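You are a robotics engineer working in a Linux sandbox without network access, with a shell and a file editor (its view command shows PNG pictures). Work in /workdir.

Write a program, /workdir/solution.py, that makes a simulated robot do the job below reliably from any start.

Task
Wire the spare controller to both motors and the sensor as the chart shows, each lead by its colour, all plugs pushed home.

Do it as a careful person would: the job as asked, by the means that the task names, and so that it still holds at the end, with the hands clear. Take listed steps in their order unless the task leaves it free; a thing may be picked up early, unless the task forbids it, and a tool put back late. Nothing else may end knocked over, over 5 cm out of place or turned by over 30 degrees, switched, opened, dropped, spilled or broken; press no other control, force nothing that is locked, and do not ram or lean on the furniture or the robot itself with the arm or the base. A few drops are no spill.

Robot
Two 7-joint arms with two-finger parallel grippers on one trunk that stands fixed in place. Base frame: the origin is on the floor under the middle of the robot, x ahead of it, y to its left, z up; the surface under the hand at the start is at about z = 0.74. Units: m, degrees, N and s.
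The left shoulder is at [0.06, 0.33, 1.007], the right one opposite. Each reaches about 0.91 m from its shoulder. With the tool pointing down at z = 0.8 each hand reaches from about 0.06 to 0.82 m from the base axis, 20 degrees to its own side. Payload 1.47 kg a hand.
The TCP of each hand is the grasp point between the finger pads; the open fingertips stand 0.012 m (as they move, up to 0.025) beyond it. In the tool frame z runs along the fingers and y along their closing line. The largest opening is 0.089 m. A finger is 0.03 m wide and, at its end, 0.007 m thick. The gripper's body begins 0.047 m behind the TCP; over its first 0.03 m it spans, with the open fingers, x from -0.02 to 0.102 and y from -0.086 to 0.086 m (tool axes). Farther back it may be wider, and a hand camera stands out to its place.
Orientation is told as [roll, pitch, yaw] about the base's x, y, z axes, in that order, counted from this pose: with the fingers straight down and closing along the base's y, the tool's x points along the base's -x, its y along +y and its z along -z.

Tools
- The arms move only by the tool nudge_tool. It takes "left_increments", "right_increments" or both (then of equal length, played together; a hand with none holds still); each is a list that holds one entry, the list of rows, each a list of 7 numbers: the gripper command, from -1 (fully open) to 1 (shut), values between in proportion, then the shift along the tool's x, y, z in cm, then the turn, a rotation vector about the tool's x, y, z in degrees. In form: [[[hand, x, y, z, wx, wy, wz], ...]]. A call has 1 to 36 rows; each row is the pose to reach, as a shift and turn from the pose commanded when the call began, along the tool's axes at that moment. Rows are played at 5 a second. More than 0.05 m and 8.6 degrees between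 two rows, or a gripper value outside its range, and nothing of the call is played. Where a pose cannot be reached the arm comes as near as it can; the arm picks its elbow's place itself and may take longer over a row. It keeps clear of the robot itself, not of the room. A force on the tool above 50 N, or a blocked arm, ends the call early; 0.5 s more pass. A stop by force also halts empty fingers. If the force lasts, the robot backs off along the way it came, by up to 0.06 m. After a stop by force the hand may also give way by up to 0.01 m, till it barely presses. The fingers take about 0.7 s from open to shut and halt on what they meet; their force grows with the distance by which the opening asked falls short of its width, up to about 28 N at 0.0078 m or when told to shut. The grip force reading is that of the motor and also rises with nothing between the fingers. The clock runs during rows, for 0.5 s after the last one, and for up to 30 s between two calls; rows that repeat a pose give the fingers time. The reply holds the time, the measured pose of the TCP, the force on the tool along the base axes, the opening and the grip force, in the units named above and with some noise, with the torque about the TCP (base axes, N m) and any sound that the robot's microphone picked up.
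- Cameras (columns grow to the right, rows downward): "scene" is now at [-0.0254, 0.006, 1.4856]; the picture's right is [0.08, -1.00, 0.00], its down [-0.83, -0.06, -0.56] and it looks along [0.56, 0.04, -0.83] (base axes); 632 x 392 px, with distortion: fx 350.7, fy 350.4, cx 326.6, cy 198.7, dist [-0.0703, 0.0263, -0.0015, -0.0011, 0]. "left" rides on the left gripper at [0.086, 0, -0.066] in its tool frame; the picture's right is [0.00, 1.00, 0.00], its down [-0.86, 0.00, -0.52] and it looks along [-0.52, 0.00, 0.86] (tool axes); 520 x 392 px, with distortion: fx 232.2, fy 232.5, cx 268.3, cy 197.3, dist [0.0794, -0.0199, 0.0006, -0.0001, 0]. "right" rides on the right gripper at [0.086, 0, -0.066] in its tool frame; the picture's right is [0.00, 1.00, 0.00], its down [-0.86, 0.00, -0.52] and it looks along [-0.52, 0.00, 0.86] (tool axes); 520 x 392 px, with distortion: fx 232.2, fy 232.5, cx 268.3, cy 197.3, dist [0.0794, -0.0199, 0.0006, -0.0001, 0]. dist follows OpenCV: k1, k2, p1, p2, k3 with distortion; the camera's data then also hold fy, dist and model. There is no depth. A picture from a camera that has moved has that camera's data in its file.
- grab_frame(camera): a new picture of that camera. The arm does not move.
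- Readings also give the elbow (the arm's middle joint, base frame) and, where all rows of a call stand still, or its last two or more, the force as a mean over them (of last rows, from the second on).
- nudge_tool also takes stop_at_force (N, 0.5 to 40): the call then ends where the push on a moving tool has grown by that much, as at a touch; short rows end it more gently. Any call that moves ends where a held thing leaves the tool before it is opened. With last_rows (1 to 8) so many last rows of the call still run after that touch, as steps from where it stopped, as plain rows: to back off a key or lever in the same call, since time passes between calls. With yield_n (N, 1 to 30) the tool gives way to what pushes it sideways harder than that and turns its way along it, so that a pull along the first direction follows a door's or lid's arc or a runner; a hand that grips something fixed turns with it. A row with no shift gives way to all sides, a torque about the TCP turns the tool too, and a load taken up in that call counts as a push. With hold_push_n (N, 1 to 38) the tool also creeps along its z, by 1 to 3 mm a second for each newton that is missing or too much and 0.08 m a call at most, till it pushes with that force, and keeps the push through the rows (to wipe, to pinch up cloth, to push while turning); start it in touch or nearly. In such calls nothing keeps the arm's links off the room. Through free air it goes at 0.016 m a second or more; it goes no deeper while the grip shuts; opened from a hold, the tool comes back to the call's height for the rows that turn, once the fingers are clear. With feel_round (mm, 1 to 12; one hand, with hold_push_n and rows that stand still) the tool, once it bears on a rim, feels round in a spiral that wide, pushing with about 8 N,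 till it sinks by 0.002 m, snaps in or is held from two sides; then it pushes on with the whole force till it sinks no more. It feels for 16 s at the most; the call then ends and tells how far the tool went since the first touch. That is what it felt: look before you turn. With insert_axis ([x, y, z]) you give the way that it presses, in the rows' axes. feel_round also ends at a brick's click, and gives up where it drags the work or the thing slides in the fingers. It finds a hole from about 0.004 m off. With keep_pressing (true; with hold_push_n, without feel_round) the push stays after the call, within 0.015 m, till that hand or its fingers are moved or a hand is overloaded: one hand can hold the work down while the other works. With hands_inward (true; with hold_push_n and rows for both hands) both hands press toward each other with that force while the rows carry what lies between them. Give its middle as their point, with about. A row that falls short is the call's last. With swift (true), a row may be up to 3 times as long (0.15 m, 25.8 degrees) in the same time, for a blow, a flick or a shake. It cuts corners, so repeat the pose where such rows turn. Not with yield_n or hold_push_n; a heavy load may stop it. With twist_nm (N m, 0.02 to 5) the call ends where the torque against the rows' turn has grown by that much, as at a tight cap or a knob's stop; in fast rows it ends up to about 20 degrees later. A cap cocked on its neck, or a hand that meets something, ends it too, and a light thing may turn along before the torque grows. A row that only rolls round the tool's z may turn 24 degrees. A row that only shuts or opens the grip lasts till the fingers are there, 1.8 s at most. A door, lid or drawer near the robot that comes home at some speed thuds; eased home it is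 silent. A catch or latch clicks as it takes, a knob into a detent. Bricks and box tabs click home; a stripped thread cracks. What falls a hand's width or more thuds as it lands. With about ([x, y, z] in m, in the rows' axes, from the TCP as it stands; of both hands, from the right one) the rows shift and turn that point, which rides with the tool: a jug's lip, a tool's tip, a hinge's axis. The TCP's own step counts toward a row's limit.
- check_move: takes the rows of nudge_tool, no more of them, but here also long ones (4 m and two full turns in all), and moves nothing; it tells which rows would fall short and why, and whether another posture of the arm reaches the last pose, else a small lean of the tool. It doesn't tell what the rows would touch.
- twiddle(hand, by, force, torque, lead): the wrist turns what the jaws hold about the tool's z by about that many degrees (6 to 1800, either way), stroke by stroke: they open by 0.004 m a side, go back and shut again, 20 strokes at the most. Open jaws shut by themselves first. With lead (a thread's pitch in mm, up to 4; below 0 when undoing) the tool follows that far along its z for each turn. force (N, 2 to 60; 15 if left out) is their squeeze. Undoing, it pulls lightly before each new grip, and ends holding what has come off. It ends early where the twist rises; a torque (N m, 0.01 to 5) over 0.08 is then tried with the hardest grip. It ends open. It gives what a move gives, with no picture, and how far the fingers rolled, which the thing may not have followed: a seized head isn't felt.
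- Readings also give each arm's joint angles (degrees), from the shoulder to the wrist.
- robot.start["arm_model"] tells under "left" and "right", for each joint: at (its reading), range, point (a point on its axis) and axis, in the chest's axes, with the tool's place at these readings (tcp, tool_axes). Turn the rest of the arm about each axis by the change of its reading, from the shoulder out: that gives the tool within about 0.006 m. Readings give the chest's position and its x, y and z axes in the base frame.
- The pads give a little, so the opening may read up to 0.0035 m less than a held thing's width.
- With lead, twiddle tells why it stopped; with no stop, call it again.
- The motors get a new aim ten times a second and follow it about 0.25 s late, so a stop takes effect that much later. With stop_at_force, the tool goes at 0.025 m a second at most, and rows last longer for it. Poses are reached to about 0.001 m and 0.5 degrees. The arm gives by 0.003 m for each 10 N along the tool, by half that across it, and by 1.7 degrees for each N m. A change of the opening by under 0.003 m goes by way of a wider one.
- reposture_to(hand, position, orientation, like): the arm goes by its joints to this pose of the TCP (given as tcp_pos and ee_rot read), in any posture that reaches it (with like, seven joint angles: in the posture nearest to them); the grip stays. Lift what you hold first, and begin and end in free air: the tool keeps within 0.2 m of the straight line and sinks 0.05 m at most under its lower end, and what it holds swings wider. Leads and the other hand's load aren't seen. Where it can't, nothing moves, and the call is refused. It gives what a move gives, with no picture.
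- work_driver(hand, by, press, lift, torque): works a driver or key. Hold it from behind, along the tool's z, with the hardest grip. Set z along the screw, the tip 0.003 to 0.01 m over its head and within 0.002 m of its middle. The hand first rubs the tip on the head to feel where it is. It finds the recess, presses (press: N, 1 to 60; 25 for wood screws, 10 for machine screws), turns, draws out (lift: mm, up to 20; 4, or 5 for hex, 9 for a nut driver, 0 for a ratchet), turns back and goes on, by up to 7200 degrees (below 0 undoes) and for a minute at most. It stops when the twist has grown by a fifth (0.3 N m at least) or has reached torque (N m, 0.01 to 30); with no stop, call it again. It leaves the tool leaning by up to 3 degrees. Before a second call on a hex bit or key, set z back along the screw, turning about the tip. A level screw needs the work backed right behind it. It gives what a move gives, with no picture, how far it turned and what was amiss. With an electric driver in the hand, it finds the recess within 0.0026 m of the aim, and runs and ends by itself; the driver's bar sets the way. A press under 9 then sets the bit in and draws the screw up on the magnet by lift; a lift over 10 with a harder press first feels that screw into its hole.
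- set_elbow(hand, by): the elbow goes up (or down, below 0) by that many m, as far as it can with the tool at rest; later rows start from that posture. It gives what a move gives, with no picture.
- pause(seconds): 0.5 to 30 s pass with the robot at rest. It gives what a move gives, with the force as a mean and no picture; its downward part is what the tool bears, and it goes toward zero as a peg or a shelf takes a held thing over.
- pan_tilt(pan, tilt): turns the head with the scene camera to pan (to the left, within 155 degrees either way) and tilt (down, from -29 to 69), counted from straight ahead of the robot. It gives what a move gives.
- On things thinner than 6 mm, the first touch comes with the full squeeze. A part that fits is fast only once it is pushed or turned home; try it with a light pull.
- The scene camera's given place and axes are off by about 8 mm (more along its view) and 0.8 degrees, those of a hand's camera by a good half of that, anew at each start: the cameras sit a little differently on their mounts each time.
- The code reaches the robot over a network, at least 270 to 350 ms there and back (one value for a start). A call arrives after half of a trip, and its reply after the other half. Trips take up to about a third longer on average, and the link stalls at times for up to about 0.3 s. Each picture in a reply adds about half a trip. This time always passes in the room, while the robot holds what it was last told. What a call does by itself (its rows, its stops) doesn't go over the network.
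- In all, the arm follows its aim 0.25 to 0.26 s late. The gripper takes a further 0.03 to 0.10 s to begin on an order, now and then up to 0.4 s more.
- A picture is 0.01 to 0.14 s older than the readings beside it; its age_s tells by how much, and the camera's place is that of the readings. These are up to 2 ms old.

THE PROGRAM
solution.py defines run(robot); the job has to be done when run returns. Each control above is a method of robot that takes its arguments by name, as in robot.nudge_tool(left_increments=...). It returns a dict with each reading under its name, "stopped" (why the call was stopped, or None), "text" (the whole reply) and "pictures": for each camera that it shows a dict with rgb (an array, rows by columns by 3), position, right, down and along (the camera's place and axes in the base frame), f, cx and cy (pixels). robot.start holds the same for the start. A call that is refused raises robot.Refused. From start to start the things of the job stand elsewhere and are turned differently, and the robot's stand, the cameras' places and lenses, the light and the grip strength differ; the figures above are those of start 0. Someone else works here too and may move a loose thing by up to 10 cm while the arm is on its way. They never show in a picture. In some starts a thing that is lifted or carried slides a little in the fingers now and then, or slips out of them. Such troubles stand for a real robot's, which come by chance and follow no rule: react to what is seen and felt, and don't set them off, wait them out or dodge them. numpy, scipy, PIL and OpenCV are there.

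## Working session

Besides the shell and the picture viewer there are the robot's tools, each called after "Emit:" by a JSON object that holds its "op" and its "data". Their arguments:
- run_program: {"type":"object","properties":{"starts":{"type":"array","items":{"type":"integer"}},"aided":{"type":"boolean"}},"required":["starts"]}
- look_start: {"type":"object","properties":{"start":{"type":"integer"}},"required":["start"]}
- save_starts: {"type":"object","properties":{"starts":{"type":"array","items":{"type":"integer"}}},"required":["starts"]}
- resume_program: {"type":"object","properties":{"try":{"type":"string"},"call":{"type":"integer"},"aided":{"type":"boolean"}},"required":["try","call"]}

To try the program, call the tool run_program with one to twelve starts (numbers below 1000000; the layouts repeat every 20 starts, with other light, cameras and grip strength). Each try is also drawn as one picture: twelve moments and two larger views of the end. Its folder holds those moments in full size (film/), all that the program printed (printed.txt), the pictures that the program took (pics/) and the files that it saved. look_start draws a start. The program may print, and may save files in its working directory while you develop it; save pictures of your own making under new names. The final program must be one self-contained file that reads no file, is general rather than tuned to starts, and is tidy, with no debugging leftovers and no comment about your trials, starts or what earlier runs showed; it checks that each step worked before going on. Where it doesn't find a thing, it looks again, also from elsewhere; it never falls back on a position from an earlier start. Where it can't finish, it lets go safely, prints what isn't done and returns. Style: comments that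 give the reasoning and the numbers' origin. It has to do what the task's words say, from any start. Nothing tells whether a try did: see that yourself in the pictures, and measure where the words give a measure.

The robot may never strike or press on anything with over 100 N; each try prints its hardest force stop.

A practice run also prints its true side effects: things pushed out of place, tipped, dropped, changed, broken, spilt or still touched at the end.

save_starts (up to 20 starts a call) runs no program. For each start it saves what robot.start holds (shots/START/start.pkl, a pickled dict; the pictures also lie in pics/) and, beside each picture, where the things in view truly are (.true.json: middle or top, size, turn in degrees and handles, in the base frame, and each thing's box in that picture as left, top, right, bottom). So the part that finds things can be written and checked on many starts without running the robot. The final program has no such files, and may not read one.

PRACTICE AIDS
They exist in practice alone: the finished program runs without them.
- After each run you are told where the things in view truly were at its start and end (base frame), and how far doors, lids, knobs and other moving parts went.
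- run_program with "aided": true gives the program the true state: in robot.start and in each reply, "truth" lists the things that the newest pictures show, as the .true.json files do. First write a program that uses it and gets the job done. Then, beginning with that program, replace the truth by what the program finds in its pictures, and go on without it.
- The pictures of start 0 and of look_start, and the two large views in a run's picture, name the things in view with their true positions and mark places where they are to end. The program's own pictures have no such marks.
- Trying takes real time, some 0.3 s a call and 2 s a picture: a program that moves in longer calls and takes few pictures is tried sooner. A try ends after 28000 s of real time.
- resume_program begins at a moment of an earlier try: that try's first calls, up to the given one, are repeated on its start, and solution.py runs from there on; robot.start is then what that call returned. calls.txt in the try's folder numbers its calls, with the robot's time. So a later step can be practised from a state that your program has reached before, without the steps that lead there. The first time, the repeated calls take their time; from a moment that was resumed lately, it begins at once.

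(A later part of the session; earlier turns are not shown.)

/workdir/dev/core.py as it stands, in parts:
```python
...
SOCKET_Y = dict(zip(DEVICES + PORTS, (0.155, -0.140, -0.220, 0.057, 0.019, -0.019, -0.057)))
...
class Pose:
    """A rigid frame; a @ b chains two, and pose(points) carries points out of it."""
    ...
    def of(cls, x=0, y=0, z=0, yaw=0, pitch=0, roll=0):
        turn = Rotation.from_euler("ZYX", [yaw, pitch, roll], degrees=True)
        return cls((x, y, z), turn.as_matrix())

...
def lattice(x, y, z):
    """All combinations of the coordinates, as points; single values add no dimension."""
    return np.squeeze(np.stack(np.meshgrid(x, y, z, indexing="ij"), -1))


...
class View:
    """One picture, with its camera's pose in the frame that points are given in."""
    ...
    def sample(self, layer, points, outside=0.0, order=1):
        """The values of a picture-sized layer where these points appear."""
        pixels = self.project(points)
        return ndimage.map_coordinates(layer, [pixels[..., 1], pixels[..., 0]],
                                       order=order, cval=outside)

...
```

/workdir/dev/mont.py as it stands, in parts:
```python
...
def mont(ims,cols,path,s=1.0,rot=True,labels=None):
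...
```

```bash
cd /workdir; cat src/c_leads.py
```

```text
# ------------------------------------------------------------------ plugs and cables

class Plug:
    """A plug as last seen; socket names the socket that it sticks in, if any."""

    def __init__(self, colour, pose, socket=None):
        self.colour, self.pose, self.socket = colour, pose, socket

    @property
    def boot(self):
        return self.pose((BOOT_END, 0, 0))


class Lead:
    """A lead as last seen: its plugs from left to right, and its cable's run."""

    def __init__(self, plugs, view):
        self.colour = plugs[0].colour
        self.plugs = sorted(plugs, key=lambda plug: -plug.pose.p[1])
        self.loose = [plug for plug in self.plugs if not plug.socket]
        self.cable, self.shown = trace_cable(view, *self.plugs)

    def lies_on(self, other):
        """Where two cables cross, the upper one interrupts the colour of the lower."""
        close = cdist(self.cable, other.cable) < 0.005
        places, count = ndimage.label(close, np.ones((3, 3)))
        for place in range(1, count + 1):
            mine, theirs = np.nonzero(places == place)
            if other.shown[theirs].min() < min(0.5, self.shown[mine].min()):
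                return True
        return False


def body_corners(pose, margin=0.0):
    return pose(lattice((-1, 1), (-1, 1), (-1, 1)).reshape(-1, 3) * (BODY_HALF + margin))


def body_cover(view, pose, pixels, bleed=0.0):
    """How much of each pixel the body of a plug at that pose would cover."""
    corners = view.project(body_corners(pose, -BODY_ROUNDING))
    hull = corners[cv2.convexHull(corners.astype(np.float32), returnPoints=False).ravel()]
    edges = np.roll(hull, -1, 0) - hull
    offsets = pixels[:, None] - hull
    along = np.clip((offsets * edges).sum(-1) / ((edges ** 2).sum(-1) + 1e-9), 0, 1)
    distance = np.linalg.norm(offsets - along[..., None] * edges, axis=-1).min(1)
    side = edges[:, 0] * offsets[..., 1] - edges[:, 1] * offsets[..., 0]
    distance[(side > 0).all(1) | (side < 0).all(1)] *= -1
    depth = max((pose.p - view.pose.p) @ view.pose.rot[:, 2], 0.02)
    rounding = BODY_ROUNDING * view.focal[0] / depth
    return 0.5 - 0.5 * np.tanh(distance - rounding - bleed)


def patch_round(view, pose, colour):
    """The pixels round a plug, their part of its colour, and how far each one counts."""
    corners = view.project(body_corners(pose, 0.006))
    size = view.unhidden.shape[::-1]
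    low, high = (np.clip(corner, 0, size).astype(int) for corner in (corners.min(0), corners.max(0)))
    columns, rows = (a.ravel() for a in np.mgrid[low[0]:high[0], low[1]:high[1]])
    part = view.part[colour][rows, columns]
    # What is black (a boot) or of another lead's colour may be hiding the body.
    others = sum(view.part[other][rows, columns] for other in COLOURS if other != colour)
    black = (view.shade[rows, columns] < 0.5) & (view.wood[rows, columns] == 0)
    weight = np.where((part < 0.5) & (black | (others > 0.5)), 0.3, 1.0)
    return np.c_[columns, rows].astype(float), part, weight * view.unhidden[rows, columns]


def fit_plug(views, colour, guess, spread):
    """Fit a plug's outline to the pictures: its pose, and the overlap (1 is perfect).

    spread tells how far x, y, z, yaw, pitch and roll may well be from the guess.
    """
    views = [view for view in views if view.shows(guess.p)]
    if not views:
        return guess, 0.0
    patches = [patch_round(view, guess, colour) for view in views]
    part, weight = (np.concatenate([patch[i] for patch in patches]) for i in (1, 2))
    first = guess.numbers()

    def cover(v):  # the seventh unknown: how far the colour bleeds, in pixels
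        pose = Pose.of(*(first + v[:6] * spread))
        return np.concatenate([body_cover(view, pose, patch[0], 0.2 * v[6])
                               for view, patch in zip(views, patches)])

    best = optimize.least_squares(lambda v: np.r_[weight * (cover(v) - part), v], np.zeros(7),
                                  ftol=1e-4, max_nfev=30).x
    drawn = cover(best)
    overlap = weight @ np.minimum(drawn, part) / (weight @ drawn + 1e-6)
    spill = weight @ (part * (drawn < 0.1)) / (weight @ (drawn < 0.1) + 1e-6)
    return Pose.of(*(first + best[:6] * spread)), overlap - spill


def pin_forward(views, colour, pose):
    """The same body, turned end for end if the black boot and the cable are at its front."""
    def tail(frame):
        boot = frame(lattice((-0.018, -0.0195, -0.021), (-0.001, 0.001), 0.002))
        cable = frame(lattice((-0.027, -0.03, -0.033), np.linspace(-0.004, 0.004, 9), -0.001))
        return sum(view.sample(view.part[colour], cable).max(1).mean()
                   - 2 * view.sample(view.shade, boot, 1.0).mean()
                   for view in views if view.shows(pose.p))

    return max((pose, pose @ Pose.of(yaw=180)), key=tail)


MAP_CELL = 0.002


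def table_map(view, z):
    """Points on the table that this view may show: from the board to past the near edge."""
    y = np.round(view.pose.p[1], 2) + np.arange(-0.36, 0.36, MAP_CELL)
    return lattice(np.arange(-0.33, 0.0, MAP_CELL), y, z)


def plug_candidates(view, colour):
    """(score, pose) of each patch of that colour which has a plug's size."""
    points = table_map(view, BODY_HALF[2])
    plan = view.sample(view.part[colour] * view.unhidden, points)
    steps = np.arange(-12, 13) * MAP_CELL
    yaws, responses = np.arange(-90, 90, 15), []
    for yaw in yaws:
        beyond = (abs(Pose.of(yaw=-yaw)(lattice(steps, steps, 0))) - BODY_HALF).max(-1)
        inside, around = beyond < 0, (beyond > 0.004) & (beyond < 0.009)
        responses.append(cv2.filter2D(plan, -1, inside / inside.sum() - around / around.sum()))
    best, turn = np.max(responses, 0), np.argmax(responses, 0)
    peaks = (best > 0.55) & (best == ndimage.maximum_filter(best, 7))
    return [(best[i, j], Pose.of(*points[i, j], yaws[turn[i, j]])) for i, j in np.argwhere(peaks)]


def find_plugs(views, colour, sockets):
    """The plugs of that colour, two at most: in their sockets, or loose on the table."""
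    plugs = []
    for name in sockets:
        pose, overlap = fit_plug(views, colour, seat(name, 0.002), (0.004, 3e-4, 3e-4, 1, 1, 15))
        log("  seat", name, pose.numbers(), overlap)
        if overlap > 0.65 and np.linalg.norm(pose.p[1:] - socket_point(name)[1:]) < 0.003 \
                and pose.p[0] > -PIN_TIP:
            plugs.append(Plug(colour, pose, name))
    candidates = [found for view in views for found in plug_candidates(view, colour)]
    for _, guess in sorted(candidates, key=lambda found: -found[0])[:16]:
        if len(plugs) == 2:
            break
        if any(body_cover(view, plug.pose, view.project([guess.p]))[0] > 0.1
               for plug in plugs for view in views):
            continue
        pose, overlap = fit_plug(views, colour, guess, (0.01, 0.01, 0.003, 30, 2, 2))
        log("  loose", colour, pose.numbers(), overlap)
        if overlap > 0.55 and all(np.linalg.norm(pose.p - plug.pose.p) > 0.011 for plug in plugs):
            plugs.append(Plug(colour, pin_forward(views, colour, pose)))
    return plugs


def trace_cable(view, one, other):
    """The cheapest path through the lead's colour from boot to boot.

    Gives its points on the table, and how well the colour shows at each (1 as a rule).
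    """
    points = table_map(view, CABLE_RADIUS)
    lit = np.clip(view.shade / 0.25 - 1.4, 0, 1)  # the dark floor and fingers are bluish too
    colour = np.maximum(np.clip(view.tint[one.colour], 0, 1) * lit, view.part[one.colour])
    plan = view.sample(colour, points).ravel()
    cost = 1 / (0.08 + plan) ** 2
    cells = np.arange(plan.size).reshape(points.shape[:2])
    links = [(cells[1:], cells[:-1], 1), (cells[:, 1:], cells[:, :-1], 1),
             (cells[1:, 1:], cells[:-1, :-1], 2 ** 0.5), (cells[1:, :-1], cells[:-1, 1:], 2 ** 0.5)]
    graph = sum(sparse.csr_matrix(((cost[a] + cost[b]).ravel() * length, (a.ravel(), b.ravel())),
                                  (plan.size, plan.size)) for a, b, length in links)
    points = points.reshape(-1, 3)
    start, end = cdist(view.project([one.boot, other.boot]), view.project(points)).argmin(1)
    before = csgraph.dijkstra(graph, False, start, return_predecessors=True)[1]
    path = [end]
    while path[-1] != start:
        path.append(before[path[-1]])
    path.reverse()
    return points[path], plan[path] / (np.median(plan[path]) + 1e-6)


def held_marks(view, colour, grip):
    """Where a held plug shows between the fingers, or None; view is in the hand's frame.

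    Gives three edges along the plug (the body's front, the boot's root, the boot's end)
    as angles of sight in radians, and the y of the body's middle.
    """
    sight = (grip.p - view.pose.p) * (1, 0, 1)
    upward = np.cross(sight, (0, 1, 0)) / np.linalg.norm(sight)
    t, y = np.arange(0.035, -0.04, -0.0001), np.arange(-0.012, 0.0121, 0.0002)
    line = grip.p + t[:, None] * upward
    part = view.sample(view.part[colour], line[:, None] + y[:, None] * (0, 1, 0))
    runs, count = ndimage.label(part[:, abs(y) < 0.005].mean(1) > 0.6)
    sizes = np.bincount(runs, minlength=2)[1:]
    if count == 0 or sizes.max() < 100:  # less than 10 mm of it
        return None
    body = np.flatnonzero(runs == 1 + sizes.argmax())
    middle = part[:, abs(y) < 0.0012].mean(1) > 0.5
    inner = body[len(body) // 2]
    root = inner + np.argmin(middle[inner:])
    end = root + np.argmax(middle[root:])
    across = part[body[10]:inner].mean(0)
    rays = line[[body[0], root, end]] - view.pose.p
    return np.arctan2(rays[:, 2], rays[:, 0]), grip.p[1] + across @ y / across.sum()
```

```bash
cd /workdir; cat src/d_rig.py; cat src/f_job.py; cat dev/exp1.py; cat dev/wrap.py dev/log.py dev/mont.py
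```

```text
# ------------------------------------------------------------------------ the robot

OPENING = 0.024  # 5 mm of air a side, and room beside a plug in the next port
# A plug in the hand: the body stands 7 mm out of the fingers, so that they stay off the
# box, and the fingertips end 1.5 mm above the table.
GRIP = Pose((FINGER_HALF_WIDTH + 0.007 - BODY_HALF[0], 0, BODY_HALF[2] - 0.0015 - FINGER_TIP))
ROW_TURN, MOST_ROWS = 8.0, 36  # within nudge_tool's limits
FAST, CARRY, SLOW = 0.04, 0.02, 0.008  # per row


class Hand:
    def __init__(self, side):
        self.side, self.sign = side, SIDES[side]
        self.opening = OPENING  # as commanded
        self.mount = Pose()  # the camera's true pose in its told one
        self.camera = None  # its told pose in the hand
        self.load = None  # the plug that it holds


class Rig:
    """The two arms and their cameras, in the board's frame once that is known."""

    def __init__(self, robot):
        self.robot, self.reply, self.frame = robot, robot.start, Pose()
        self.hands = self.left, self.right = Hand("left"), Hand("right")

    def other(self, hand):
        return self.right if hand is self.left else self.left

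    def reading(self, hand, name):
        return self.reply[f"{hand.side}_{name}"]

    def pose(self, hand):
        in_base = Pose.of(*self.reading(hand, "tcp_pos"), *self.reading(hand, "ee_rot")[::-1])
        return self.frame.inverse() @ in_base

    def force(self, hand):
        force = self.reply.get(f"{hand.side}_mean force", self.reading(hand, "force"))
        return np.array(force) @ self.frame.rot

    def picture(self, camera):
        return self.robot.grab_frame(camera=camera)["pictures"][camera]

    def look(self, hand):
        view = View(self.picture(hand.side), self.frame, hand.mount)
        pose = self.pose(hand)
        hand.camera = hand.camera or (self.frame @ pose).inverse() @ view.told
        inner = self.reading(hand, "grip_width") / 2
        finger = np.concatenate([  # its tip, its thicker shank, its knuckle
            lattice((-0.016, 0.016), (inner, inner + thickness), z).reshape(-1, 3)
            for thickness, z in ((0.008, -0.026), (0.013, -0.012), (0.026, 0.04))])
        for mirror in ((1, 1, 1), (1, -1, 1)):
            view.hide(pose(finger * mirror))
        return view

    def play(self, paths, **options):
        """One call: for each hand its rows, as poses counted from where it stands."""
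        for hand, path in paths.items():
            grip = 1 - 2 * hand.opening / FULL_OPENING
            options[f"{hand.side}_increments"] = [[
                np.r_[grip, 100 * row.p * HAND_TO_TOOL, row.turn * HAND_TO_TOOL].tolist()
                for row in path]]
        self.reply = self.robot.nudge_tool(**options)
        return self.reply["stopped"]

    def move(self, routes, step=FAST, **options):
        """Take each hand through its poses, in step with the other; tells why it stopped."""
        def numbers(hand, pose):
            values = pose.numbers()  # each wrist has its long way round to its own side
            values[3] = (values[3] - 80 * hand.sign + 180) % 360 - 180 + 80 * hand.sign
            return values

        corners = np.array([[numbers(hand, pose) for pose in [self.pose(hand), *route]]
                            for hand, route in routes.items()]).swapaxes(0, 1)
        rows = []
        for a, b in zip(corners, corners[1:]):
            shift, turn = (np.linalg.norm(part, axis=1).max() for part in np.hsplit(b - a, 2))
            count = int(max(shift / step, 1.2 * turn / ROW_TURN)) + 1
            rows += [a + (b - a) * (i + 1) / count for i in range(count)]
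        rows.append(rows[-1])  # time to come to rest
        origin = corners[0]
        while rows:
            # A rotation vector cannot tell more than half a turn.
            batch = list(itertools.takewhile(lambda row: abs(row - origin)[:, 3].max() < 150,
                                             rows[:MOST_ROWS]))
            stopped = self.play({hand: [Pose.of(*origin[i]).inverse() @ Pose.of(*row[i])
                                        for row in batch]
                                 for i, hand in enumerate(routes)}, **options)
            if stopped:
                return stopped
            origin, rows = batch[-1], rows[len(batch):]
        return None

    def miss(self, hand, goal):
        """How far a hand is off, counting a degree as a millimetre."""
        off = goal.inverse() @ self.pose(hand)
        return max(np.linalg.norm(off.p), 0.001 * np.linalg.norm(off.turn))

    def go(self, routes, step=FAST, within=0.006):
        """Move through free air, and correct till every hand is that near its last pose."""
        for _ in range(4):
            stopped = self.move(routes, step)
            if stopped:
                raise Mishap(stopped)
            routes = {hand: route[-1:] for hand, route in routes.items()
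                      if self.miss(hand, route[-1]) > within}
            if not routes:
                return
        for hand, (goal,) in routes.items():
            if self.miss(hand, goal) > within + 0.002:
                raise Mishap(f"the {hand.side} hand does not reach its place")

    def set_fingers(self, hands, opening):
        for hand in hands:
            hand.opening = opening
        return self.play({hand: [Pose()] * 3 for hand in hands})


# -------------------------------------------------------------------------- the job

class Job(Rig):
    def __init__(self, robot):
        super().__init__(robot)
        self.wiring = None

    def head_views(self):
        """Pictures from the head: as it stands, then turned to one side and the other."""
        yield self.picture("scene")
        for pan, tilt in ((0, 52), (-20, 55), (20, 55), (0, 42), (0, 65)):
            self.reply = self.robot.pan_tilt(pan=pan, tilt=tilt)
            yield self.picture("scene")

    def study(self):
        """Find the board and read the chart, with the hands drawn out of the line of sight."""
        self.go({hand: [Pose((0.33, 0.42 * hand.sign, TABLE_Z + 0.3))] for hand in self.hands})
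        guesses = guess_grid(np.arange(0.3, 0.8, 0.015), np.arange(-0.4, 0.4, 0.015), TABLE_Z,
                             np.arange(-40, 41, 8))
        board = None
        for picture in self.head_views():
            board = board or find_board(View(picture), guesses, 0.015)
            self.wiring = board and read_chart(View(picture, board))
            if self.wiring:
                self.frame = board
                return
        raise Mishap("the chart cannot be read" if board else "the board is not to be seen")

    def calibrate(self):
        """Fix the board and both cameras' mounts from the sockets, seen from five sides."""
        stands = ((-0.075, 0.15, 0, -12, 0), (-0.065, 0.09, 25, -20, -12), (-0.04, 0.085, 0, -35, 0),
                  (-0.065, 0.09, -25, -20, 12), (-0.04, 0.075, 0, 0, 0))
        sightings = []
        for x, z, *turn in stands:
            self.go({hand: [Pose.of(x, 0.115 * hand.sign - 0.02, z, *turn)] for hand in self.hands})
            for hand in self.hands:
                view = self.look(hand)
                if all(side != hand.side for side, *_ in sightings):
                    # The head's estimate may be 2 cm off, too much to tell the ports apart.
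                    near = np.arange(-0.03, 0.031, 0.006)
                    board = find_board(view, guess_grid(near, near, 0, (-3, 0, 3)), 0.006)
                    if board is None:
                        continue
                    view.place(self.frame @ board, hand.mount)
                seen = {name: find_socket(view, name, 0.006) for name in SOCKET_Y}
                names = [name for name in seen if seen[name] is not None]
                log("sockets", hand.side, names)
                if len(names) > 1:
                    sightings.append((hand.side, view, [socket_point(name) for name in names],
                                      [seen[name] for name in names]))
            if sightings:
                self.frame, mounts, miss = adjust(
                    sightings, self.frame, {hand.side: hand.mount for hand in self.hands})
                log("adjust", self.frame.numbers()[:4], mounts["left"].numbers(), mounts["right"].numbers(), miss)
                for hand in self.hands:
                    hand.mount = mounts[hand.side]
        sides = [side for side, *_ in sightings]
        if min(sides.count(side) for side in SIDES) < 4 or miss > 0.6:
            raise Mishap("the sockets do not show well enough")

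    def survey(self):
        """All three leads, seen from above by both hands; from elsewhere if need be."""
        views = []
        for x, y in ((0, 0), (-0.03, -0.14), (0.03, 0.12)):
            # Pitched 20 degrees, a camera has the whole strip of table beside its fingers.
            self.go({hand: [Pose.of(x - 0.045, y + 0.1 * hand.sign - 0.04, 0.22, 0, 20)]
                     for hand in self.hands})
            views += [self.look(hand) for hand in self.hands]
            found = [find_plugs(views, colour, self.wiring[colour]) for colour in COLOURS]
            if all(len(plugs) == 2 for plugs in found):
                return [Lead(plugs, min(views, key=lambda view: np.linalg.norm(
                    2 * view.pose.p - plugs[0].boot - plugs[1].boot))) for plugs in found]
        raise Mishap("not all plugs are to be seen")


def run(robot):
    j=Job(robot); j.study(); print(j.wiring); j.calibrate(); leads=j.survey()
    for l in leads:
        for p in l.plugs: log('PLUG',l.colour,(j.frame@p.pose@Pose((0.001,0,0))).numbers())
        log('on',[o.colour for o in leads if o is not l and l.lies_on(o)],len(l.cable))
    # force profile with one plug
    l=[l for l in leads if l.colour=='red'][0]; p=l.plugs[0]; h=j.left
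    g=Pose.of(*p.pose.p[:2],BODY_HALF[2],p.pose.yaw)@GRIP.inverse()
    j.go({h:[g@Pose.of(0.02,0,0.075,0,15)],j.right:[Pose((-0.13,-0.25,0.15))]}); v1=j.look(h)
    j.go({h:[g.shifted(z=0.022)]},within=0.001); v2=j.look(h)
    for vs in ([v1],[v2],[v1,v2]):
        q,ov=fit_plug(vs,'red',Pose.of(*p.pose.p[:2],BODY_HALF[2],p.pose.yaw),(0.01,0.01,0.001,30,2,2)); log('near',(j.frame@q@Pose((0.001,0,0))).numbers(),ov)
    g=Pose.of(*q.p[:2],BODY_HALF[2],q.yaw)@GRIP.inverse()
    j.move({h:[g]},0.004,stop_at_force=4); j.set_fingers([h],0)
    grip=j.pose(h).inverse()@g@GRIP; grip=Pose(grip.p*(1,0,1)); log('grip',grip.p)
    def marks():
        v=j.look(h); v.pose=h.camera@h.mount; log('marks',held_marks(v,'red',grip),((j.frame@j.pose(h)).inverse()@v.told).p)
    marks()
    pre=seat('WINCH',0.013)@grip.inverse()
    j.go({h:[j.pose(h).shifted(z=0.035),pre.shifted(x=-0.02),pre]},CARRY,within=0.0005); marks()
    for k in range(22):
        j.play({h:[Pose((0.001,0,0))]*3})
        if j.force(h)[0]<-16: break
    marks()
    for k in range(22):
        j.play({h:[Pose((-0.001,0,0))]*3})
        if (j.pose(h)@grip).p[0]<-0.018: break


# ---- development wrapper
import pickle as _pk, time as _tm, traceback as _tb
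_run = run
class _Rec:
    def __init__(s, r):
        s.r = r; s.Refused = r.Refused; s.start = r.start; s.calls = [('start', {}, r.start)]; s.tr = None
    def __getattr__(s, n):
        f = getattr(s.r, n)
        def g(**kw):
            o = f(**kw); s.calls.append((n, kw, o))
            line = f'{len(s.calls)-1} {n[:5]} ' + ' '.join(f'{k}={v}' for k, v in kw.items() if 'incre' not in k)
            if 'time_s' in o:
                line += f" t={o['time_s']}"
                for h in ('left', 'right'):
                    if h + '_increments' in kw:
                        line += f" {h[0].upper()}{o[h+'_tcp_pos']}{o[h+'_ee_rot']}F{o.get(h+'_mean force', o[h+'_force'])}w{o[h+'_grip_width']}".replace(', ', ' ')
                line += ' ' + '|'.join(l for l in o['text'].split('\n') if not l.startswith(('left_', 'right_', 'chest', 'head p', 'time', 'left joints', 'right joints', 'stops so')))
            if 'truth' in o:
                tr = [f"{t['name'][0]}{t['centre']}/{t['yaw']+90:.0f}/{t['tilt']}".replace(', ', ' ') for t in o['truth'] if 'plug' in t['name']]
                new = [t for t in tr if t not in (s.tr or [])]; s.tr = tr
                if new: line += ' T:' + ' '.join(new)
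            print(line)
            return o
        return g
def run(robot):
    r = _Rec(robot); t = _tm.time()
    try:
        _run(r)
    finally:
        out = []
        for n, kw, o in r.calls:
            o = dict(o); o['pictures'] = {c: {k: v for k, v in p.items() if k != 'rgb'} | {'png': cv2.imencode('.png', p['rgb'])[1]} for c, p in o.get('pictures', {}).items()}
            out.append((n, kw, o))
        _pk.dump(out, open('rec.pkl', 'wb'))
        print('real time %.0f' % (_tm.time() - t))
def log(*a):
    with np.printoptions(precision=4,suppress=True,linewidth=200):
        print('#',*[f'{x:.4g}' if isinstance(x,(float,np.floating)) else x for x in a])


import cv2,numpy as np
def mont(ims,cols,path,s=1.0,rot=True,labels=None):
    out=[]
    for i,im in enumerate(ims):
        im=np.ascontiguousarray(im[::-1,::-1,::-1] if rot else im[:,:,::-1])
        if s!=1: im=cv2.resize(im,None,fx=s,fy=s,interpolation=cv2.INTER_CUBIC if s>1 else cv2.INTER_AREA)
        cv2.putText(im,str(labels[i] if labels else i),(4,18),0,0.6,(0,0,255),2); out.append(im)
    while len(out)%cols: out.append(np.zeros_like(out[0]))
    cv2.imwrite(path,np.vstack([np.hstack(out[i:i+cols]) for i in range(0,len(out),cols)]))
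```

```bash
cd /workdir; ls runs/006_start13 runs/006_start13/pics; cut -c1-330 runs/006_start13/printed.txt | head -60; cut -c1-400 runs/006_start9/printed.txt | head -60
```

```text
runs/006_start13:
calls.txt
film
film.png
pics
printed.txt
rec.pkl
solution.py

runs/006_start13/pics:
000_left.json
000_left.png
000_right.json
000_right.png
000_scene.json
000_scene.png
002_scene.json
002_scene.png
004_left.json
004_left.png
006_right.json
006_right.png
008_left.json
008_left.png
009_right.json
009_right.png
012_left.json
012_left.png
013_right.json
013_right.png
015_left.json
015_left.png
016_right.json
016_right.png
019_left.json
019_left.png
020_right.json
020_right.png
1 nudge  t=2.5 L[0.33 0.4198 1.0389][0.0 0.0 0.0]F[-1.0 -0.4 0.1]w0.0245 R[0.3296 -0.4202 1.0405][0.0 -0.1 0.0]F[-0.8 -0.5 -0.2]w0.0235  T:y[0.425 -0.073 0.747]/-14/90 y[0.4 -0.19 0.746]/-12/90 r[0.424 0.043 0.747]/33/88 r[0.494 -0.056 0.746]/34/90 b[0.481 0.107 0.746]/-2/90 b[0.477 -0.013 0.746]/-2/90
2 grab_ camera=scene
# board [ 0.5517 -0.0166  0.74    0.      0.      0.    ] 0.9401
# chart [ 0.1713 -0.0412  0.      4.0625  0.      0.    ] 0.8315
#   line red [0.0105 0.6008 0.0229]
#   line yellow [0.6239 0.0771 0.0347]
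#   line blue [0.0155 0.0183 0.3184]
#   line red [0.5666 0.0081 0.0133 0.0174]
#   line yellow [0.0556 0.0063 0.5345 0.0366]
#   line blue [0.0175 0.0042 0.0317 0.3454]
{'red': ('port 1', 'CATCH'), 'yellow': ('WINCH', 'port 3'), 'blue': ('port 4', 'SENSOR')}
3 nudge  t=7.5 L[0.4777 0.08 0.8919][0.0 -11.8 0.2]F[0.7 0.4 0.6]w0.0245 R[0.4753 -0.1516 0.8874][0.2 -11.8 0.0]F[0.1 -0.8 0.8]w0.0235 
4 grab_ camera=left
# board [ 0.0041 -0.0034  0.      0.525   0.      0.    ] 0.5588
5 grab_ camera=right
# board [0.0028 0.0073 0.     0.825  0.     0.    ] 0.7106
# sockets right []
6 nudge  t=10.9 L[0.4859 0.0772 0.8297][-12.2 -20.1 24.6]F[0.4 -0.2 -0.3]w0.0245 R[0.4883 -0.1509 0.8308][-12.4 -20.0 25.2]F[-0.7 0.1 -0.1]w0.0235 
7 grab_ camera=left
# board [-0.0002 -0.0143  0.      0.1875  0.      0.    ] 0.666
# sockets left []
8 grab_ camera=right
# board [ 0.0011 -0.0368  0.      0.8063  0.      0.    ] 0.2373
9 nudge  t=14.4 L[0.5123 0.0783 0.825][0.1 -35.0 0.2]F[0.0 0.2 -0.6]w0.0245 R[0.5112 -0.1521 0.8254][0.4 -34.7 -0.3]F[-0.3 1.0 -0.8]w0.0235 
10 grab_ camera=left
# board [-0.0062  0.0219  0.     -3.225   0.      0.    ] 0.4724
11 grab_ camera=right
# board [ 0.0036 -0.0015  0.     -0.6188  0.      0.    ] 0.6707
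# sockets right ['CATCH']
12 nudge  t=17.8 L[0.4861 0.0776 0.8299][11.9 -20.0 -25.1]F[-0.1 -0.2 0.1]w0.0245 R[0.4872 -0.1518 0.8307][11.9 -20.1 -25.0]F[-0.1 0.2 0.0]w0.0235 
13 grab_ camera=left
# board [-0.0008  0.0127  0.      0.3187  0.      0.    ] 0.234
14 grab_ camera=right
# board [ 0.0011 -0.0266  0.      0.4688  0.      0.    ] 0.6249
# sockets right []
15 nudge  t=21.5 L[0.5119 0.0792 0.8142][0.0 -0.3 0.1]F[-0.2 0.0 -0.3]w0.0245 R[0.5116 -0.1524 0.8155][0.0 -0.2 -0.1]F[0.4 0.8 0.0]w0.0235 
16 grab_ camera=left
# board [-0.0032 -0.045   0.     -2.6062  0.      0.    ] 0.3033
17 grab_ camera=right
# board [-0.0019  0.0172  0.      1.8188  0.      0.    ] 0.4498
real time 21



















1 nudge  t=3.3 L[0.3299 0.4201 1.0403][0.0 -0.1 0.0]F[0.0 0.0 -0.3]w0.0244 R[0.3299 -0.4203 1.0396][0.0 0.0 0.0]F[0.5 -0.3 -0.5]w0.0234  T:y[0.361 -0.213 0.746]/-30/90 y[0.302 -0.318 0.746]/-30/90 r[0.266 -0.005 0.746]/29/90 r[0.324 -0.109 0.747]/29/89 b[0.407 -0.023 0.746]/1/90 b[0.41 -0.143 0.746]/1/90
2 grab_ camera=scene
# board [ 0.473  -0.0803  0.74    0.2813  0.      0.    ] 0.9319
# chart [ 0.1352 -0.1266  0.     -8.6875  0.      0.    ] 0.7977
#   line red [0.0198 0.8676 0.0216]
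#   line yellow [0.8548 0.0262 0.0286]
#   line blue [0.0261 0.0214 0.4867]
#   line red [0.9411 0.007  0.0128 0.0178]
#   line yellow [0.0089 0.0052 0.7996 0.0361]
#   line blue [0.0147 0.0031 0.0243 0.4773]
{'red': ('port 1', 'CATCH'), 'yellow': ('WINCH', 'port 3'), 'blue': ('port 4', 'SENSOR')}
3 nudge  t=8.4 L[0.3984 0.014 0.8894][0.1 -11.8 0.3]F[0.7 -0.1 0.0]w0.0244 R[0.3977 -0.2164 0.8905][-0.2 -12.0 0.3]F[-0.1 0.2 0.0]w0.0234 
4 grab_ camera=left
# board [-0.0105  0.0024  0.     -0.8812  0.      0.    ] 0.662
# sockets left ['WINCH', 'port 1', 'port 2', 'port 3', 'port 4']
5 grab_ camera=right
# board [-0.0079  0.0221  0.     -1.0125  0.      0.    ] 0.7227
# sockets right ['CATCH', 'port 1', 'port 2', 'port 3', 'port 4']
# adjust [ 0.4577 -0.0709  0.7426 -0.3742] [ 0.0046 -0.0015  0.002  -0.191  -0.0064  0.0623] [-0.0053 -0.0022  0.0026 -0.1559 -0.4792  0.0844] 0.04252
6 nudge  t=12.3 L[0.3916 0.0261 0.8327][-12.1 -20.3 24.5]F[-0.9 0.5 0.4]w0.0244 R[0.3917 -0.2053 0.8326][-12.1 -20.0 24.7]F[-0.4 -0.4 -0.4]w0.0234 
7 grab_ camera=left
# sockets left ['port 1', 'port 2', 'port 3', 'port 4']
8 grab_ camera=right
# sockets right ['SENSOR', 'port 1', 'port 2', 'port 3']
# adjust [ 0.4596 -0.0709  0.7426  0.2652] [ 0.0033  0.0001  0.0026 -0.679   0.3381  0.3006] [-0.007   0.0001  0.0056 -0.6167  0.0086 -0.041 ] 0.05839
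9 nudge  t=15.1 L[0.4151 0.0236 0.8285][-2.8 -31.9 5.4]F[0.1 -0.3 -0.5]w0.0244 R[0.4132 -0.2059 0.8299][-3.5 -30.5 7.5]F[-0.9 0.2 0.6]w0.0234 right hand out of reach, approached as far as the arm can: row 4 (row 4: the arm would meet the robot's body; short by 0.003 m and 3.0 degrees)
10 nudge  t=16.1 R[0.4131 -0.2059 0.8298][-3.5 -30.5 7.5]F[0.1 -0.3 -0.2]w0.0234 right hand out of reach, approached as far as the arm can: row 1 (row 1: the arm would meet the robot's body; short by 0.004 m and 4.0 degrees)
11 nudge  t=17.2 R[0.4131 -0.206 0.8299][-3.5 -30.5 7.5]F[0.0 0.7 0.3]w0.0234 right hand out of reach, approached as far as the arm can: row 1 (row 1: the arm would meet the robot's body; short by 0.004 m and 4.0 degrees)
12 nudge  t=18.2 R[0.4131 -0.2059 0.8299][-3.5 -30.5 7.5]F[0.0 0.2 -0.6]w0.0234 right hand out of reach, approached as far as the arm can: row 1 (row 1: the arm would meet the robot's body; short by 0.004 m and 4.0 degrees)
13 grab_ camera=left
# sockets left ['WINCH', 'port 1', 'port 2', 'port 3', 'port 4']
14 grab_ camera=right
# sockets right ['CATCH', 'SENSOR', 'port 2', 'port 3', 'port 4']
# adjust [ 0.4607 -0.0696  0.7407  0.1267] [ 0.0046  0.0003  0.0046 -0.5521  0.3284  0.4473] [-0.0056 -0.0004  0.0072 -0.513  -0.0766  0.0525] 0.0844
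15 nudge  t=21.2 L[0.3987 0.0237 0.8305][9.7 -22.1 -19.8]F[0.0 -0.1 0.0]w0.0244 R[0.4024 -0.2049 0.8306][5.9 -24.4 -12.0]F[0.2 -0.4 0.0]w0.0234 right hand out of reach, approached as far as the arm can: row 5 (row 5: the arm would meet the robot's body; short by 0.004 m and 8.0 degrees)
16 nudge  t=22.2 R[0.4023 -0.2047 0.8308][5.9 -24.4 -11.9]F[0.0 0.1 0.1]w0.0234 right hand out of reach, approached as far as the arm can: row 1 (row 1: the arm would meet the robot's body; short by 0.002 m and 4.0 degrees)
17 nudge  t=23.3 R[0.4023 -0.2047 0.8308][5.9 -24.4 -11.9]F[0.0 -0.7 0.0]w0.0234 right hand out of reach, approached as far as the arm can: row 1 (row 1: the arm would meet the robot's body; short by 0.003 m and 4.0 degrees)
18 nudge  t=24.3 R[0.4023 -0.2047 0.8308][5.9 -24.4 -11.9]F[-0.1 0.0 -0.7]w0.0234 right hand out of reach, approached as far as the arm can: row 1 (row 1: the arm would meet the robot's body; short by 0.002 m and 4.0 degrees)
real time 18
```

View /workdir/start0/pics/000_scene.png

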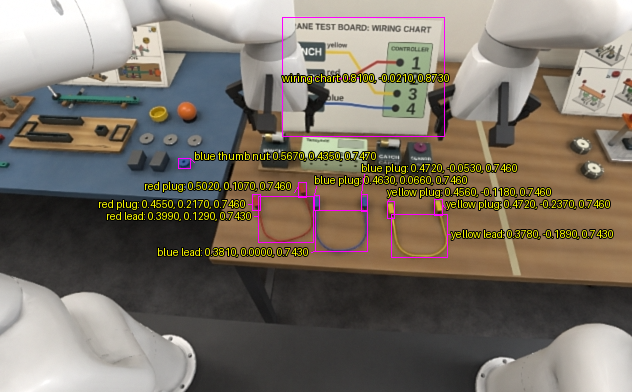

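```bash
cd /workdir; cat > dev/rec.py <<'E'
import pickle,cv2,numpy as np
def load(d):
    rec=pickle.load(open(f'/workdir/runs/{d}/rec.pkl','rb'))
    for n,kw,o in rec:
        for c,p in o.get('pictures',{}).items():
            p['rgb']=cv2.imdecode(p['png'],1)
    return rec
def pics(rec,cams=('left','right')):
    out=[];last=rec[0][2]
    for i,(n,kw,o) in enumerate(rec):
        if 'time_s' in o: last=o
        if n=='grab_frame' and kw['camera'] in cams: out.append((i,kw['camera'],o['pictures'][kw['camera']],last))
    return out
E
python3 - <<'E'
import sys; sys.path.insert(0,'dev')
from rec import *; from mont import mont
P=pics(load('006_start13'))
mont([p[2]['rgb'] for p in P[:6]],2,'/tmp/m.png',1.0,labels=[f'{p[0]}{p[1]}' for p in P])
E
```

```text
(no output)
```

View /tmp/m.png

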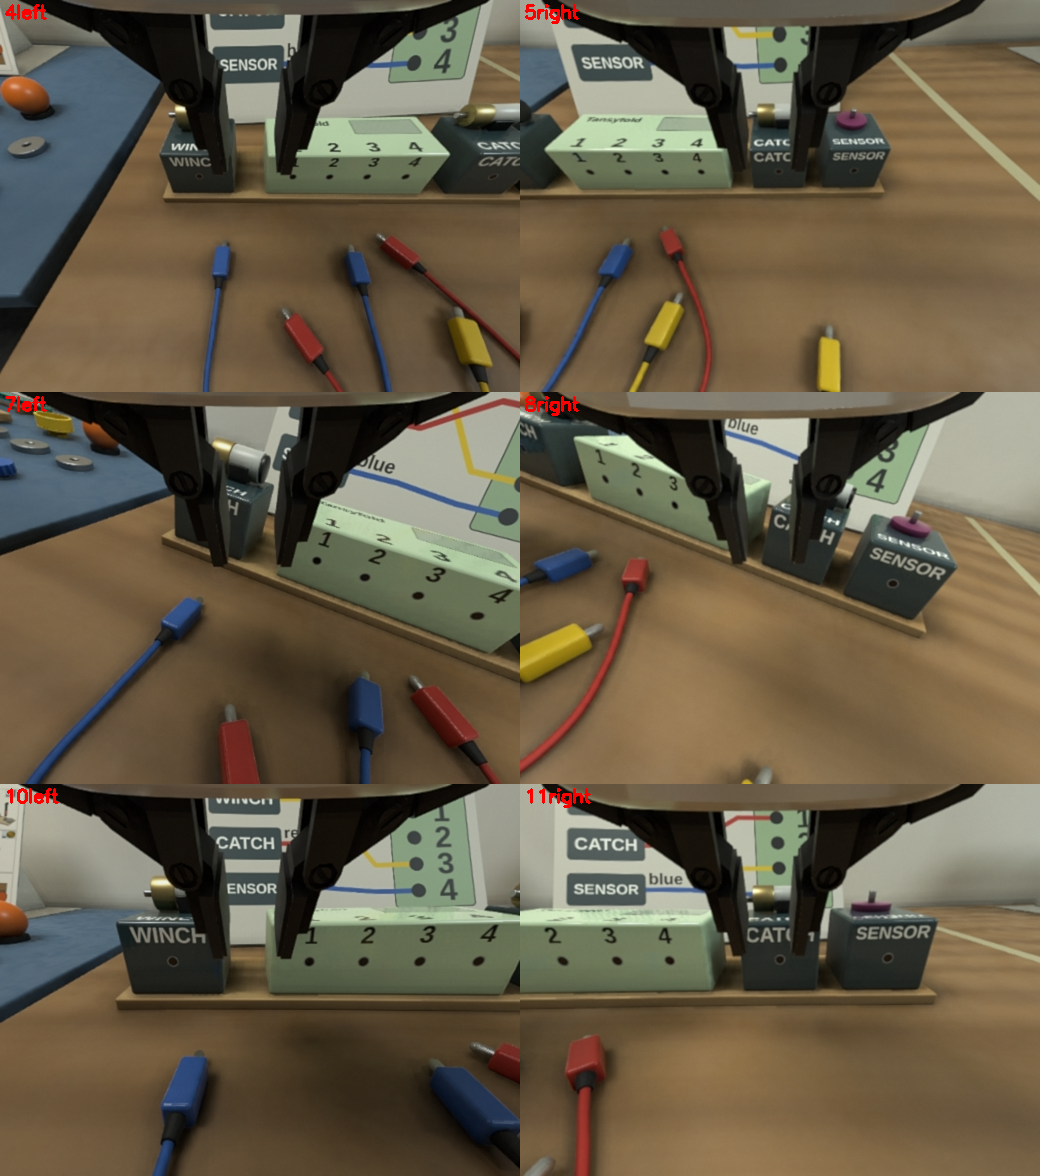

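```bash
cd /workdir; cat > /tmp/a.py <<'E'
import sys; sys.path.insert(0,'dev')
from rec import *; from mont import mont
from core import *
P=pics(load('006_start13'))
fr=Pose.of(0.5517,-0.0166,0.74)
ims=[]
for i,c,p,o in P:
    v=View(p,fr)
    pts=lattice(0,np.arange(0.22,-0.28,-0.0004),np.arange(0.075,0.0,-0.0004))
    im=np.stack([v.sample(v.rgb[...,k],pts) for k in range(3)],-1).transpose(1,0,2).astype(np.uint8).copy()
    for n,y in SOCKET_Y.items(): cv2.circle(im,(int((0.22-y)/0.0004),int((0.075-0.037)/0.0004)),3,(255,0,0),-1)
    ims.append(im)
mont(ims[:8],1,'/tmp/m.png',0.8,rot=False)
E
python3 /tmp/a.py
```

```text
(no output)
```

View /tmp/m.png

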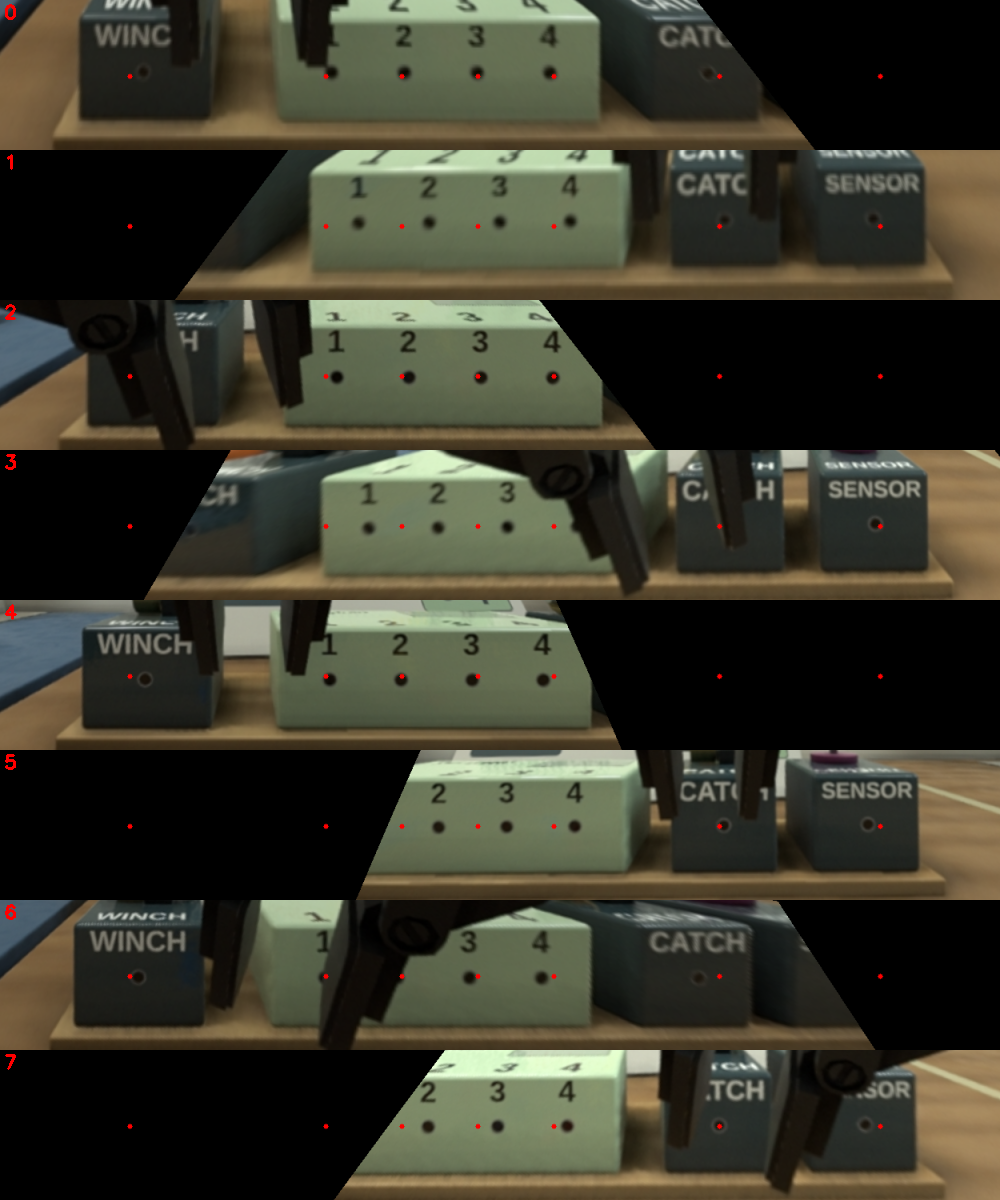

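```bash
cd /workdir; grep -v '^#   ' runs/006_start4/printed.txt | sed -n '48,110p' | cut -c1-210; python3 - <<'E'
import sys; sys.path.insert(0,'dev')
from rec import *
r=load('006_start9')
print(r[9][2]['text']); print({k:v for k,v in r[9][2].items() if k not in('text','truth','pictures')}.keys(), r[9][2]['stopped'])
E
```

```text
# PLUG blue [0.4636 0.0114 0.7463 1.6901 0.5574 0.1529]
# on [] 136
21 nudge  t=28.1 L[0.4286 0.185 0.8434][0.1 15.0 20.7]F[0.5 -0.2 -0.4]w0.0234 R[0.382 -0.1676 0.891][0.3 0.0 0.1]F[-0.6 0.1 -0.2]w0.0238 
22 grab_ camera=left
23 nudge  t=30.2 L[0.4102 0.1769 0.7894][-0.1 -0.1 20.8]F[-0.6 0.1 0.2]w0.0234 
24 nudge  t=31.5 L[0.4092 0.1779 0.7894][-0.2 -0.1 20.9]F[-0.7 0.9 0.3]w0.0234 
25 grab_ camera=left
# near [ 0.4182  0.1804  0.7477 20.3288 -0.8051  0.1483] 0.9529
# near [ 0.4181  0.1799  0.7474 20.3189  3.024   0.6043] 0.9115
# near [ 0.4186  0.1802  0.7467 20.4652  2.8244  0.3888] 0.9206
26 nudge stop_at_force=4 t=34.5 L[0.4102 0.1774 0.768][0.0 0.4 20.3]F[-1.0 0.5 -0.3]w0.0234 
27 nudge  t=36.1 L[0.4102 0.1775 0.768][0.0 0.4 20.4]F[-0.15 -0.01 0.25]w0.0134  T:r[0.416 0.18 0.747]/20/90
# grip [ 0.0079 -0.     -0.0202]
28 grab_ camera=left
# marks (array([-0.6744, -0.8551, -0.9221]), np.float64(0.0011981035991544694)) [-0.0853  0.0006  0.0658]
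29 nudge  t=39.3 L[0.4776 0.2343 0.7988][0.1 -0.1 0.1]F[0.3 0.2 0.5]w0.0127  T:r[0.484 0.234 0.777]/0/91 r[0.466 0.077 0.746]/-16/90
30 nudge  t=40.5 L[0.4762 0.2365 0.7985][0.1 -0.1 -0.4]F[0.3 0.2 -0.1]w0.0127  T:r[0.483 0.236 0.777]/0/91 r[0.466 0.078 0.746]/-16/90
31 nudge  t=41.8 L[0.4773 0.2364 0.7984][0.1 0.4 0.1]F[-0.5 0.6 -0.7]w0.0127  T:r[0.484 0.237 0.777]/0/90
32 grab_ camera=left T:r[0.484 0.237 0.777]/0/91
# marks (array([-0.6752, -0.8543, -0.9221]), np.float64(0.0007430323140188304)) [-0.0856  0.0011  0.066 ]
33 nudge  t=43.8 L[0.4785 0.2365 0.7984][0.1 0.4 0.1]F[-0.1 0.24 -0.22]w0.0127  T:r[0.485 0.237 0.777]/0/91 r[0.466 0.078 0.746]/-17/90
34 nudge  t=45.2 L[0.4795 0.2354 0.7984][0.1 0.4 0.1]F[-0.32 -0.37 -0.02]w0.0127  T:r[0.486 0.236 0.777]/0/91
35 nudge  t=46.6 L[0.4806 0.2357 0.7983][0.1 0.4 0.1]F[0.2 -0.04 -0.27]w0.0127  T:r[0.487 0.236 0.777]/0/91
36 nudge  t=48.1 L[0.4815 0.2357 0.798][0.1 0.4 0.1]F[0.01 -0.05 -0.02]w0.0127  T:r[0.488 0.236 0.777]/0/91
37 nudge  t=49.5 L[0.4826 0.2351 0.7988][0.0 0.3 -0.1]F[-0.92 -1.49 1.1]w0.0127  T:r[0.489 0.235 0.778]/0/91
38 nudge  t=51.0 L[0.4827 0.2352 0.7988][0.0 0.4 -0.1]F[-2.86 -2.37 3.11]w0.0127  T:r[0.489 0.235 0.777]/0/91
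39 nudge  t=52.4 L[0.4835 0.2353 0.7987][0.0 0.4 -0.1]F[-3.02 -2.61 3.33]w0.0132  T:r[0.49 0.235 0.777]/0/91
40 nudge  t=53.9 L[0.4842 0.2354 0.7987][0.0 0.4 -0.1]F[-3.82 -2.4 3.86]w0.0132  T:r[0.491 0.235 0.777]/0/91
41 nudge  t=55.3 L[0.4847 0.2353 0.7988][0.0 0.5 -0.1]F[-4.63 -1.69 4.92]w0.0132  T:r[0.491 0.235 0.778]/0/91
42 nudge  t=56.8 L[0.4849 0.2353 0.7989][0.0 0.5 -0.2]F[-6.76 -2.44 5.77]w0.0132 
43 nudge  t=58.2 L[0.4861 0.2353 0.799][0.0 0.5 -0.2]F[-7.19 -2.42 6.39]w0.0132  T:r[0.493 0.235 0.778]/0/91
44 nudge  t=59.6 L[0.4866 0.2353 0.7991][0.0 0.6 -0.2]F[-8.53 -2.41 6.82]w0.0132  T:r[0.466 0.078 0.746]/-18/90
45 nudge  t=61.1 L[0.4866 0.2353 0.7991][0.0 0.6 -0.2]F[-8.41 -2.49 6.98]w0.0132 
46 nudge  t=62.5 L[0.4872 0.2356 0.7989][0.0 0.7 -0.2]F[-10.44 -2.72 7.68]w0.0132  T:r[0.494 0.235 0.778]/0/91
47 nudge  t=64.0 L[0.4875 0.2356 0.7987][0.0 0.8 -0.2]F[-10.59 -2.62 7.44]w0.0132 
48 nudge  t=65.4 L[0.4898 0.2353 0.7986][0.1 0.7 -0.1]F[-8.97 -1.58 6.35]w0.0132  T:r[0.496 0.235 0.777]/0/92
49 nudge  t=66.9 L[0.4913 0.2354 0.7986][0.0 0.7 -0.2]F[-9.24 -2.83 6.73]w0.0132 heard: snap T:r[0.498 0.235 0.777]/0/92 r[0.467 0.078 0.746]/-18/90
50 nudge  t=68.3 L[0.4915 0.2353 0.7986][0.0 0.7 -0.1]F[-9.38 -2.3 6.83]w0.0132 
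51 nudge  t=69.8 L[0.4916 0.2353 0.7987][0.0 0.9 -0.1]F[-11.49 -2.17 8.15]w0.0132  T:r[0.498 0.235 0.777]/0/91
52 nudge  t=71.2 L[0.4917 0.2353 0.7987][0.0 1.0 -0.1]F[-13.05 -2.45 9.04]w0.0132 
53 nudge  t=72.6 L[0.4918 0.2353 0.7986][0.0 1.2 -0.2]F[-14.78 -2.34 9.53]w0.0127 
54 nudge  t=74.1 L[0.4922 0.2353 0.7988][0.1 1.4 -0.1]F[-15.88 -1.46 9.26]w0.0127  T:r[0.498 0.235 0.778]/0/91
55 grab_ camera=left
# marks (array([-0.6629, -0.8568, -0.9261]), np.float64(0.0008054511078008303)) [-0.0857  0.0009  0.0659]
56 nudge  t=76.1 L[0.4922 0.2354 0.7987][0.1 1.2 -0.2]F[-14.98 -2.58 9.88]w0.0127  T:r[0.498 0.235 0.777]/0/91
57 nudge  t=77.5 L[0.4921 0.2354 0.7987][0.0 1.1 -0.1]F[-12.99 -2.56 8.9]w0.0127  T:r[0.498 0.235 0.777]/0/92
58 nudge  t=79.0 L[0.4921 0.2354 0.7986][0.0 1.1 -0.1]F[-9.48 -2.77 5.56]w0.0127 
59 nudge  t=80.4 L[0.492 0.2354 0.7986][0.0 1.0 -0.1]F[-7.63 -2.57 4.41]w0.0127 
60 nudge  t=81.8 L[0.492 0.2354 0.7985][0.0 0.8 -0.1]F[-6.13 -2.58 3.75]w0.0127 
61 nudge  t=83.3 L[0.4919 0.2354 0.7985][0.0 0.6 -0.1]F[-5.55 -2.43 4.49]w0.0127 
62 nudge  t=84.7 L[0.4918 0.2354 0.7984][0.0 0.6 -0.1]F[-1.9 -2.78 1.2]w0.0127 
63 nudge  t=86.2 L[0.4918 0.2354 0.7984][0.0 0.5 -0.1]F[0.41 -2.71 0.31]w0.0127 
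64 nudge  t=87.6 L[0.4917 0.2354 0.7984][0.0 0.3 -0.1]F[2.46 -2.89 -0.83]w0.0127 
65 nudge  t=89.1 L[0.4915 0.2354 0.7983][0.0 0.2 0.0]F[4.98 -2.73 -2.14]w0.0127 
66 nudge  t=90.5 L[0.4915 0.2354 0.7983][0.0 0.1 0.0]F[7.28 -2.87 -2.96]w0.0127  T:r[0.498 0.235 0.777]/0/93
67 nudge  t=92.0 L[0.4913 0.2354 0.7982][0.0 0.0 0.0]F[8.92 -2.5 -3.96]w0.0127 
68 nudge  t=93.4 L[0.4912 0.2354 0.7982][0.0 0.0 0.0]F[8.91 -2.68 -4.05]w0.0133 
69 nudge  t=94.8 L[0.4901 0.2352 0.7983][0.0 0.0 0.0]F[9.12 -2.83 -3.73]w0.0133  T:r[0.497 0.235 0.777]/0/93 r[0.467 0.078 0.746]/-19/90
70 nudge  t=96.3 L[0.4887 0.2353 0.7981][0.0 0.0 0.0]F[9.12 -2.89 -4.2]w0.0133  T:r[0.495 0.235 0.777]/0/93
71 nudge  t=97.7 L[0.4879 0.2353 0.7982][0.0 0.0 0.0]F[9.03 -2.43 -4.35]w0.0133  T:r[0.494 0.235 0.777]/0/93
72 nudge  t=99.2 L[0.4826 0.2355 0.7981][0.0 0.4 -0.2]F[0.37 -2.21 0.08]w0.0133 heard: pop T:r[0.489 0.235 0.777]/0/92 r[0.467 0.078 0.746]/-20/90
real time 81

time_s: 15.1
left_tcp_pos: [0.4151, 0.0236, 0.8285]
left_ee_rot: [-2.8, -31.9, 5.4]
left_force: [0.1, -0.3, -0.5]
left_torque: [-0.01, 0.02, 0.0]
left_grip_width: 0.0244
left_gripper_force: 0.2
left_joint angles: [59.6, 6.3, -15.8, 140.8, -66.3, 22.0, -70.7]
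left_elbow: [0.1141, 0.2653, 1.2949]
right_tcp_pos: [0.4132, -0.2059, 0.8299]
right_ee_rot: [-3.5, -30.5, 7.5]
right_force: [-0.9, 0.2, 0.6]
right_torque: [0.01, 0.05, 0.0]
right_grip_width: 0.0234
right_gripper_force: 0.0
right_joint angles: [-30.5, -15.3, 69.9, 166.9, 45.0, -7.5, 169.4]
right_elbow: [0.0341, -0.2557, 1.2938]
right hand out of reach, approached as far as the arm can: row 4 (row 4: the arm would meet the robot's body; short by 0.003 m and 3.0 degrees)
left joints allow a turn about the tool's z of: [100.0, -340.0]
right joints allow a turn about the tool's z of: [0.0, 0.0]
chest position: [0.0001, -0.0001, 1.0069]
chest axes: [[1.0, 0.0, -0.0001], [0.0, 1.0, 0.0], [0.0001, 0.0, 1.0]]
head pan, tilt: [-22.8, 62.5]
dict_keys(['stopped', 'time_s', 'left_tcp_pos', 'left_ee_rot', 'left_force', 'left_torque', 'left_grip_width', 'left_gripper_force', 'left_joint angles', 'left_elbow', 'right_tcp_pos', 'right_ee_rot', 'right_force', 'right_torque', 'right_grip_width', 'right_gripper_force', 'right_joint angles', 'right_elbow', 'right hand out of reach, approached as far as the arm can', "left joints allow a turn about the tool's z of", "right joints allow a turn about the tool's z of", 'chest position', 'chest axes', 'head pan, tilt']) None
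```

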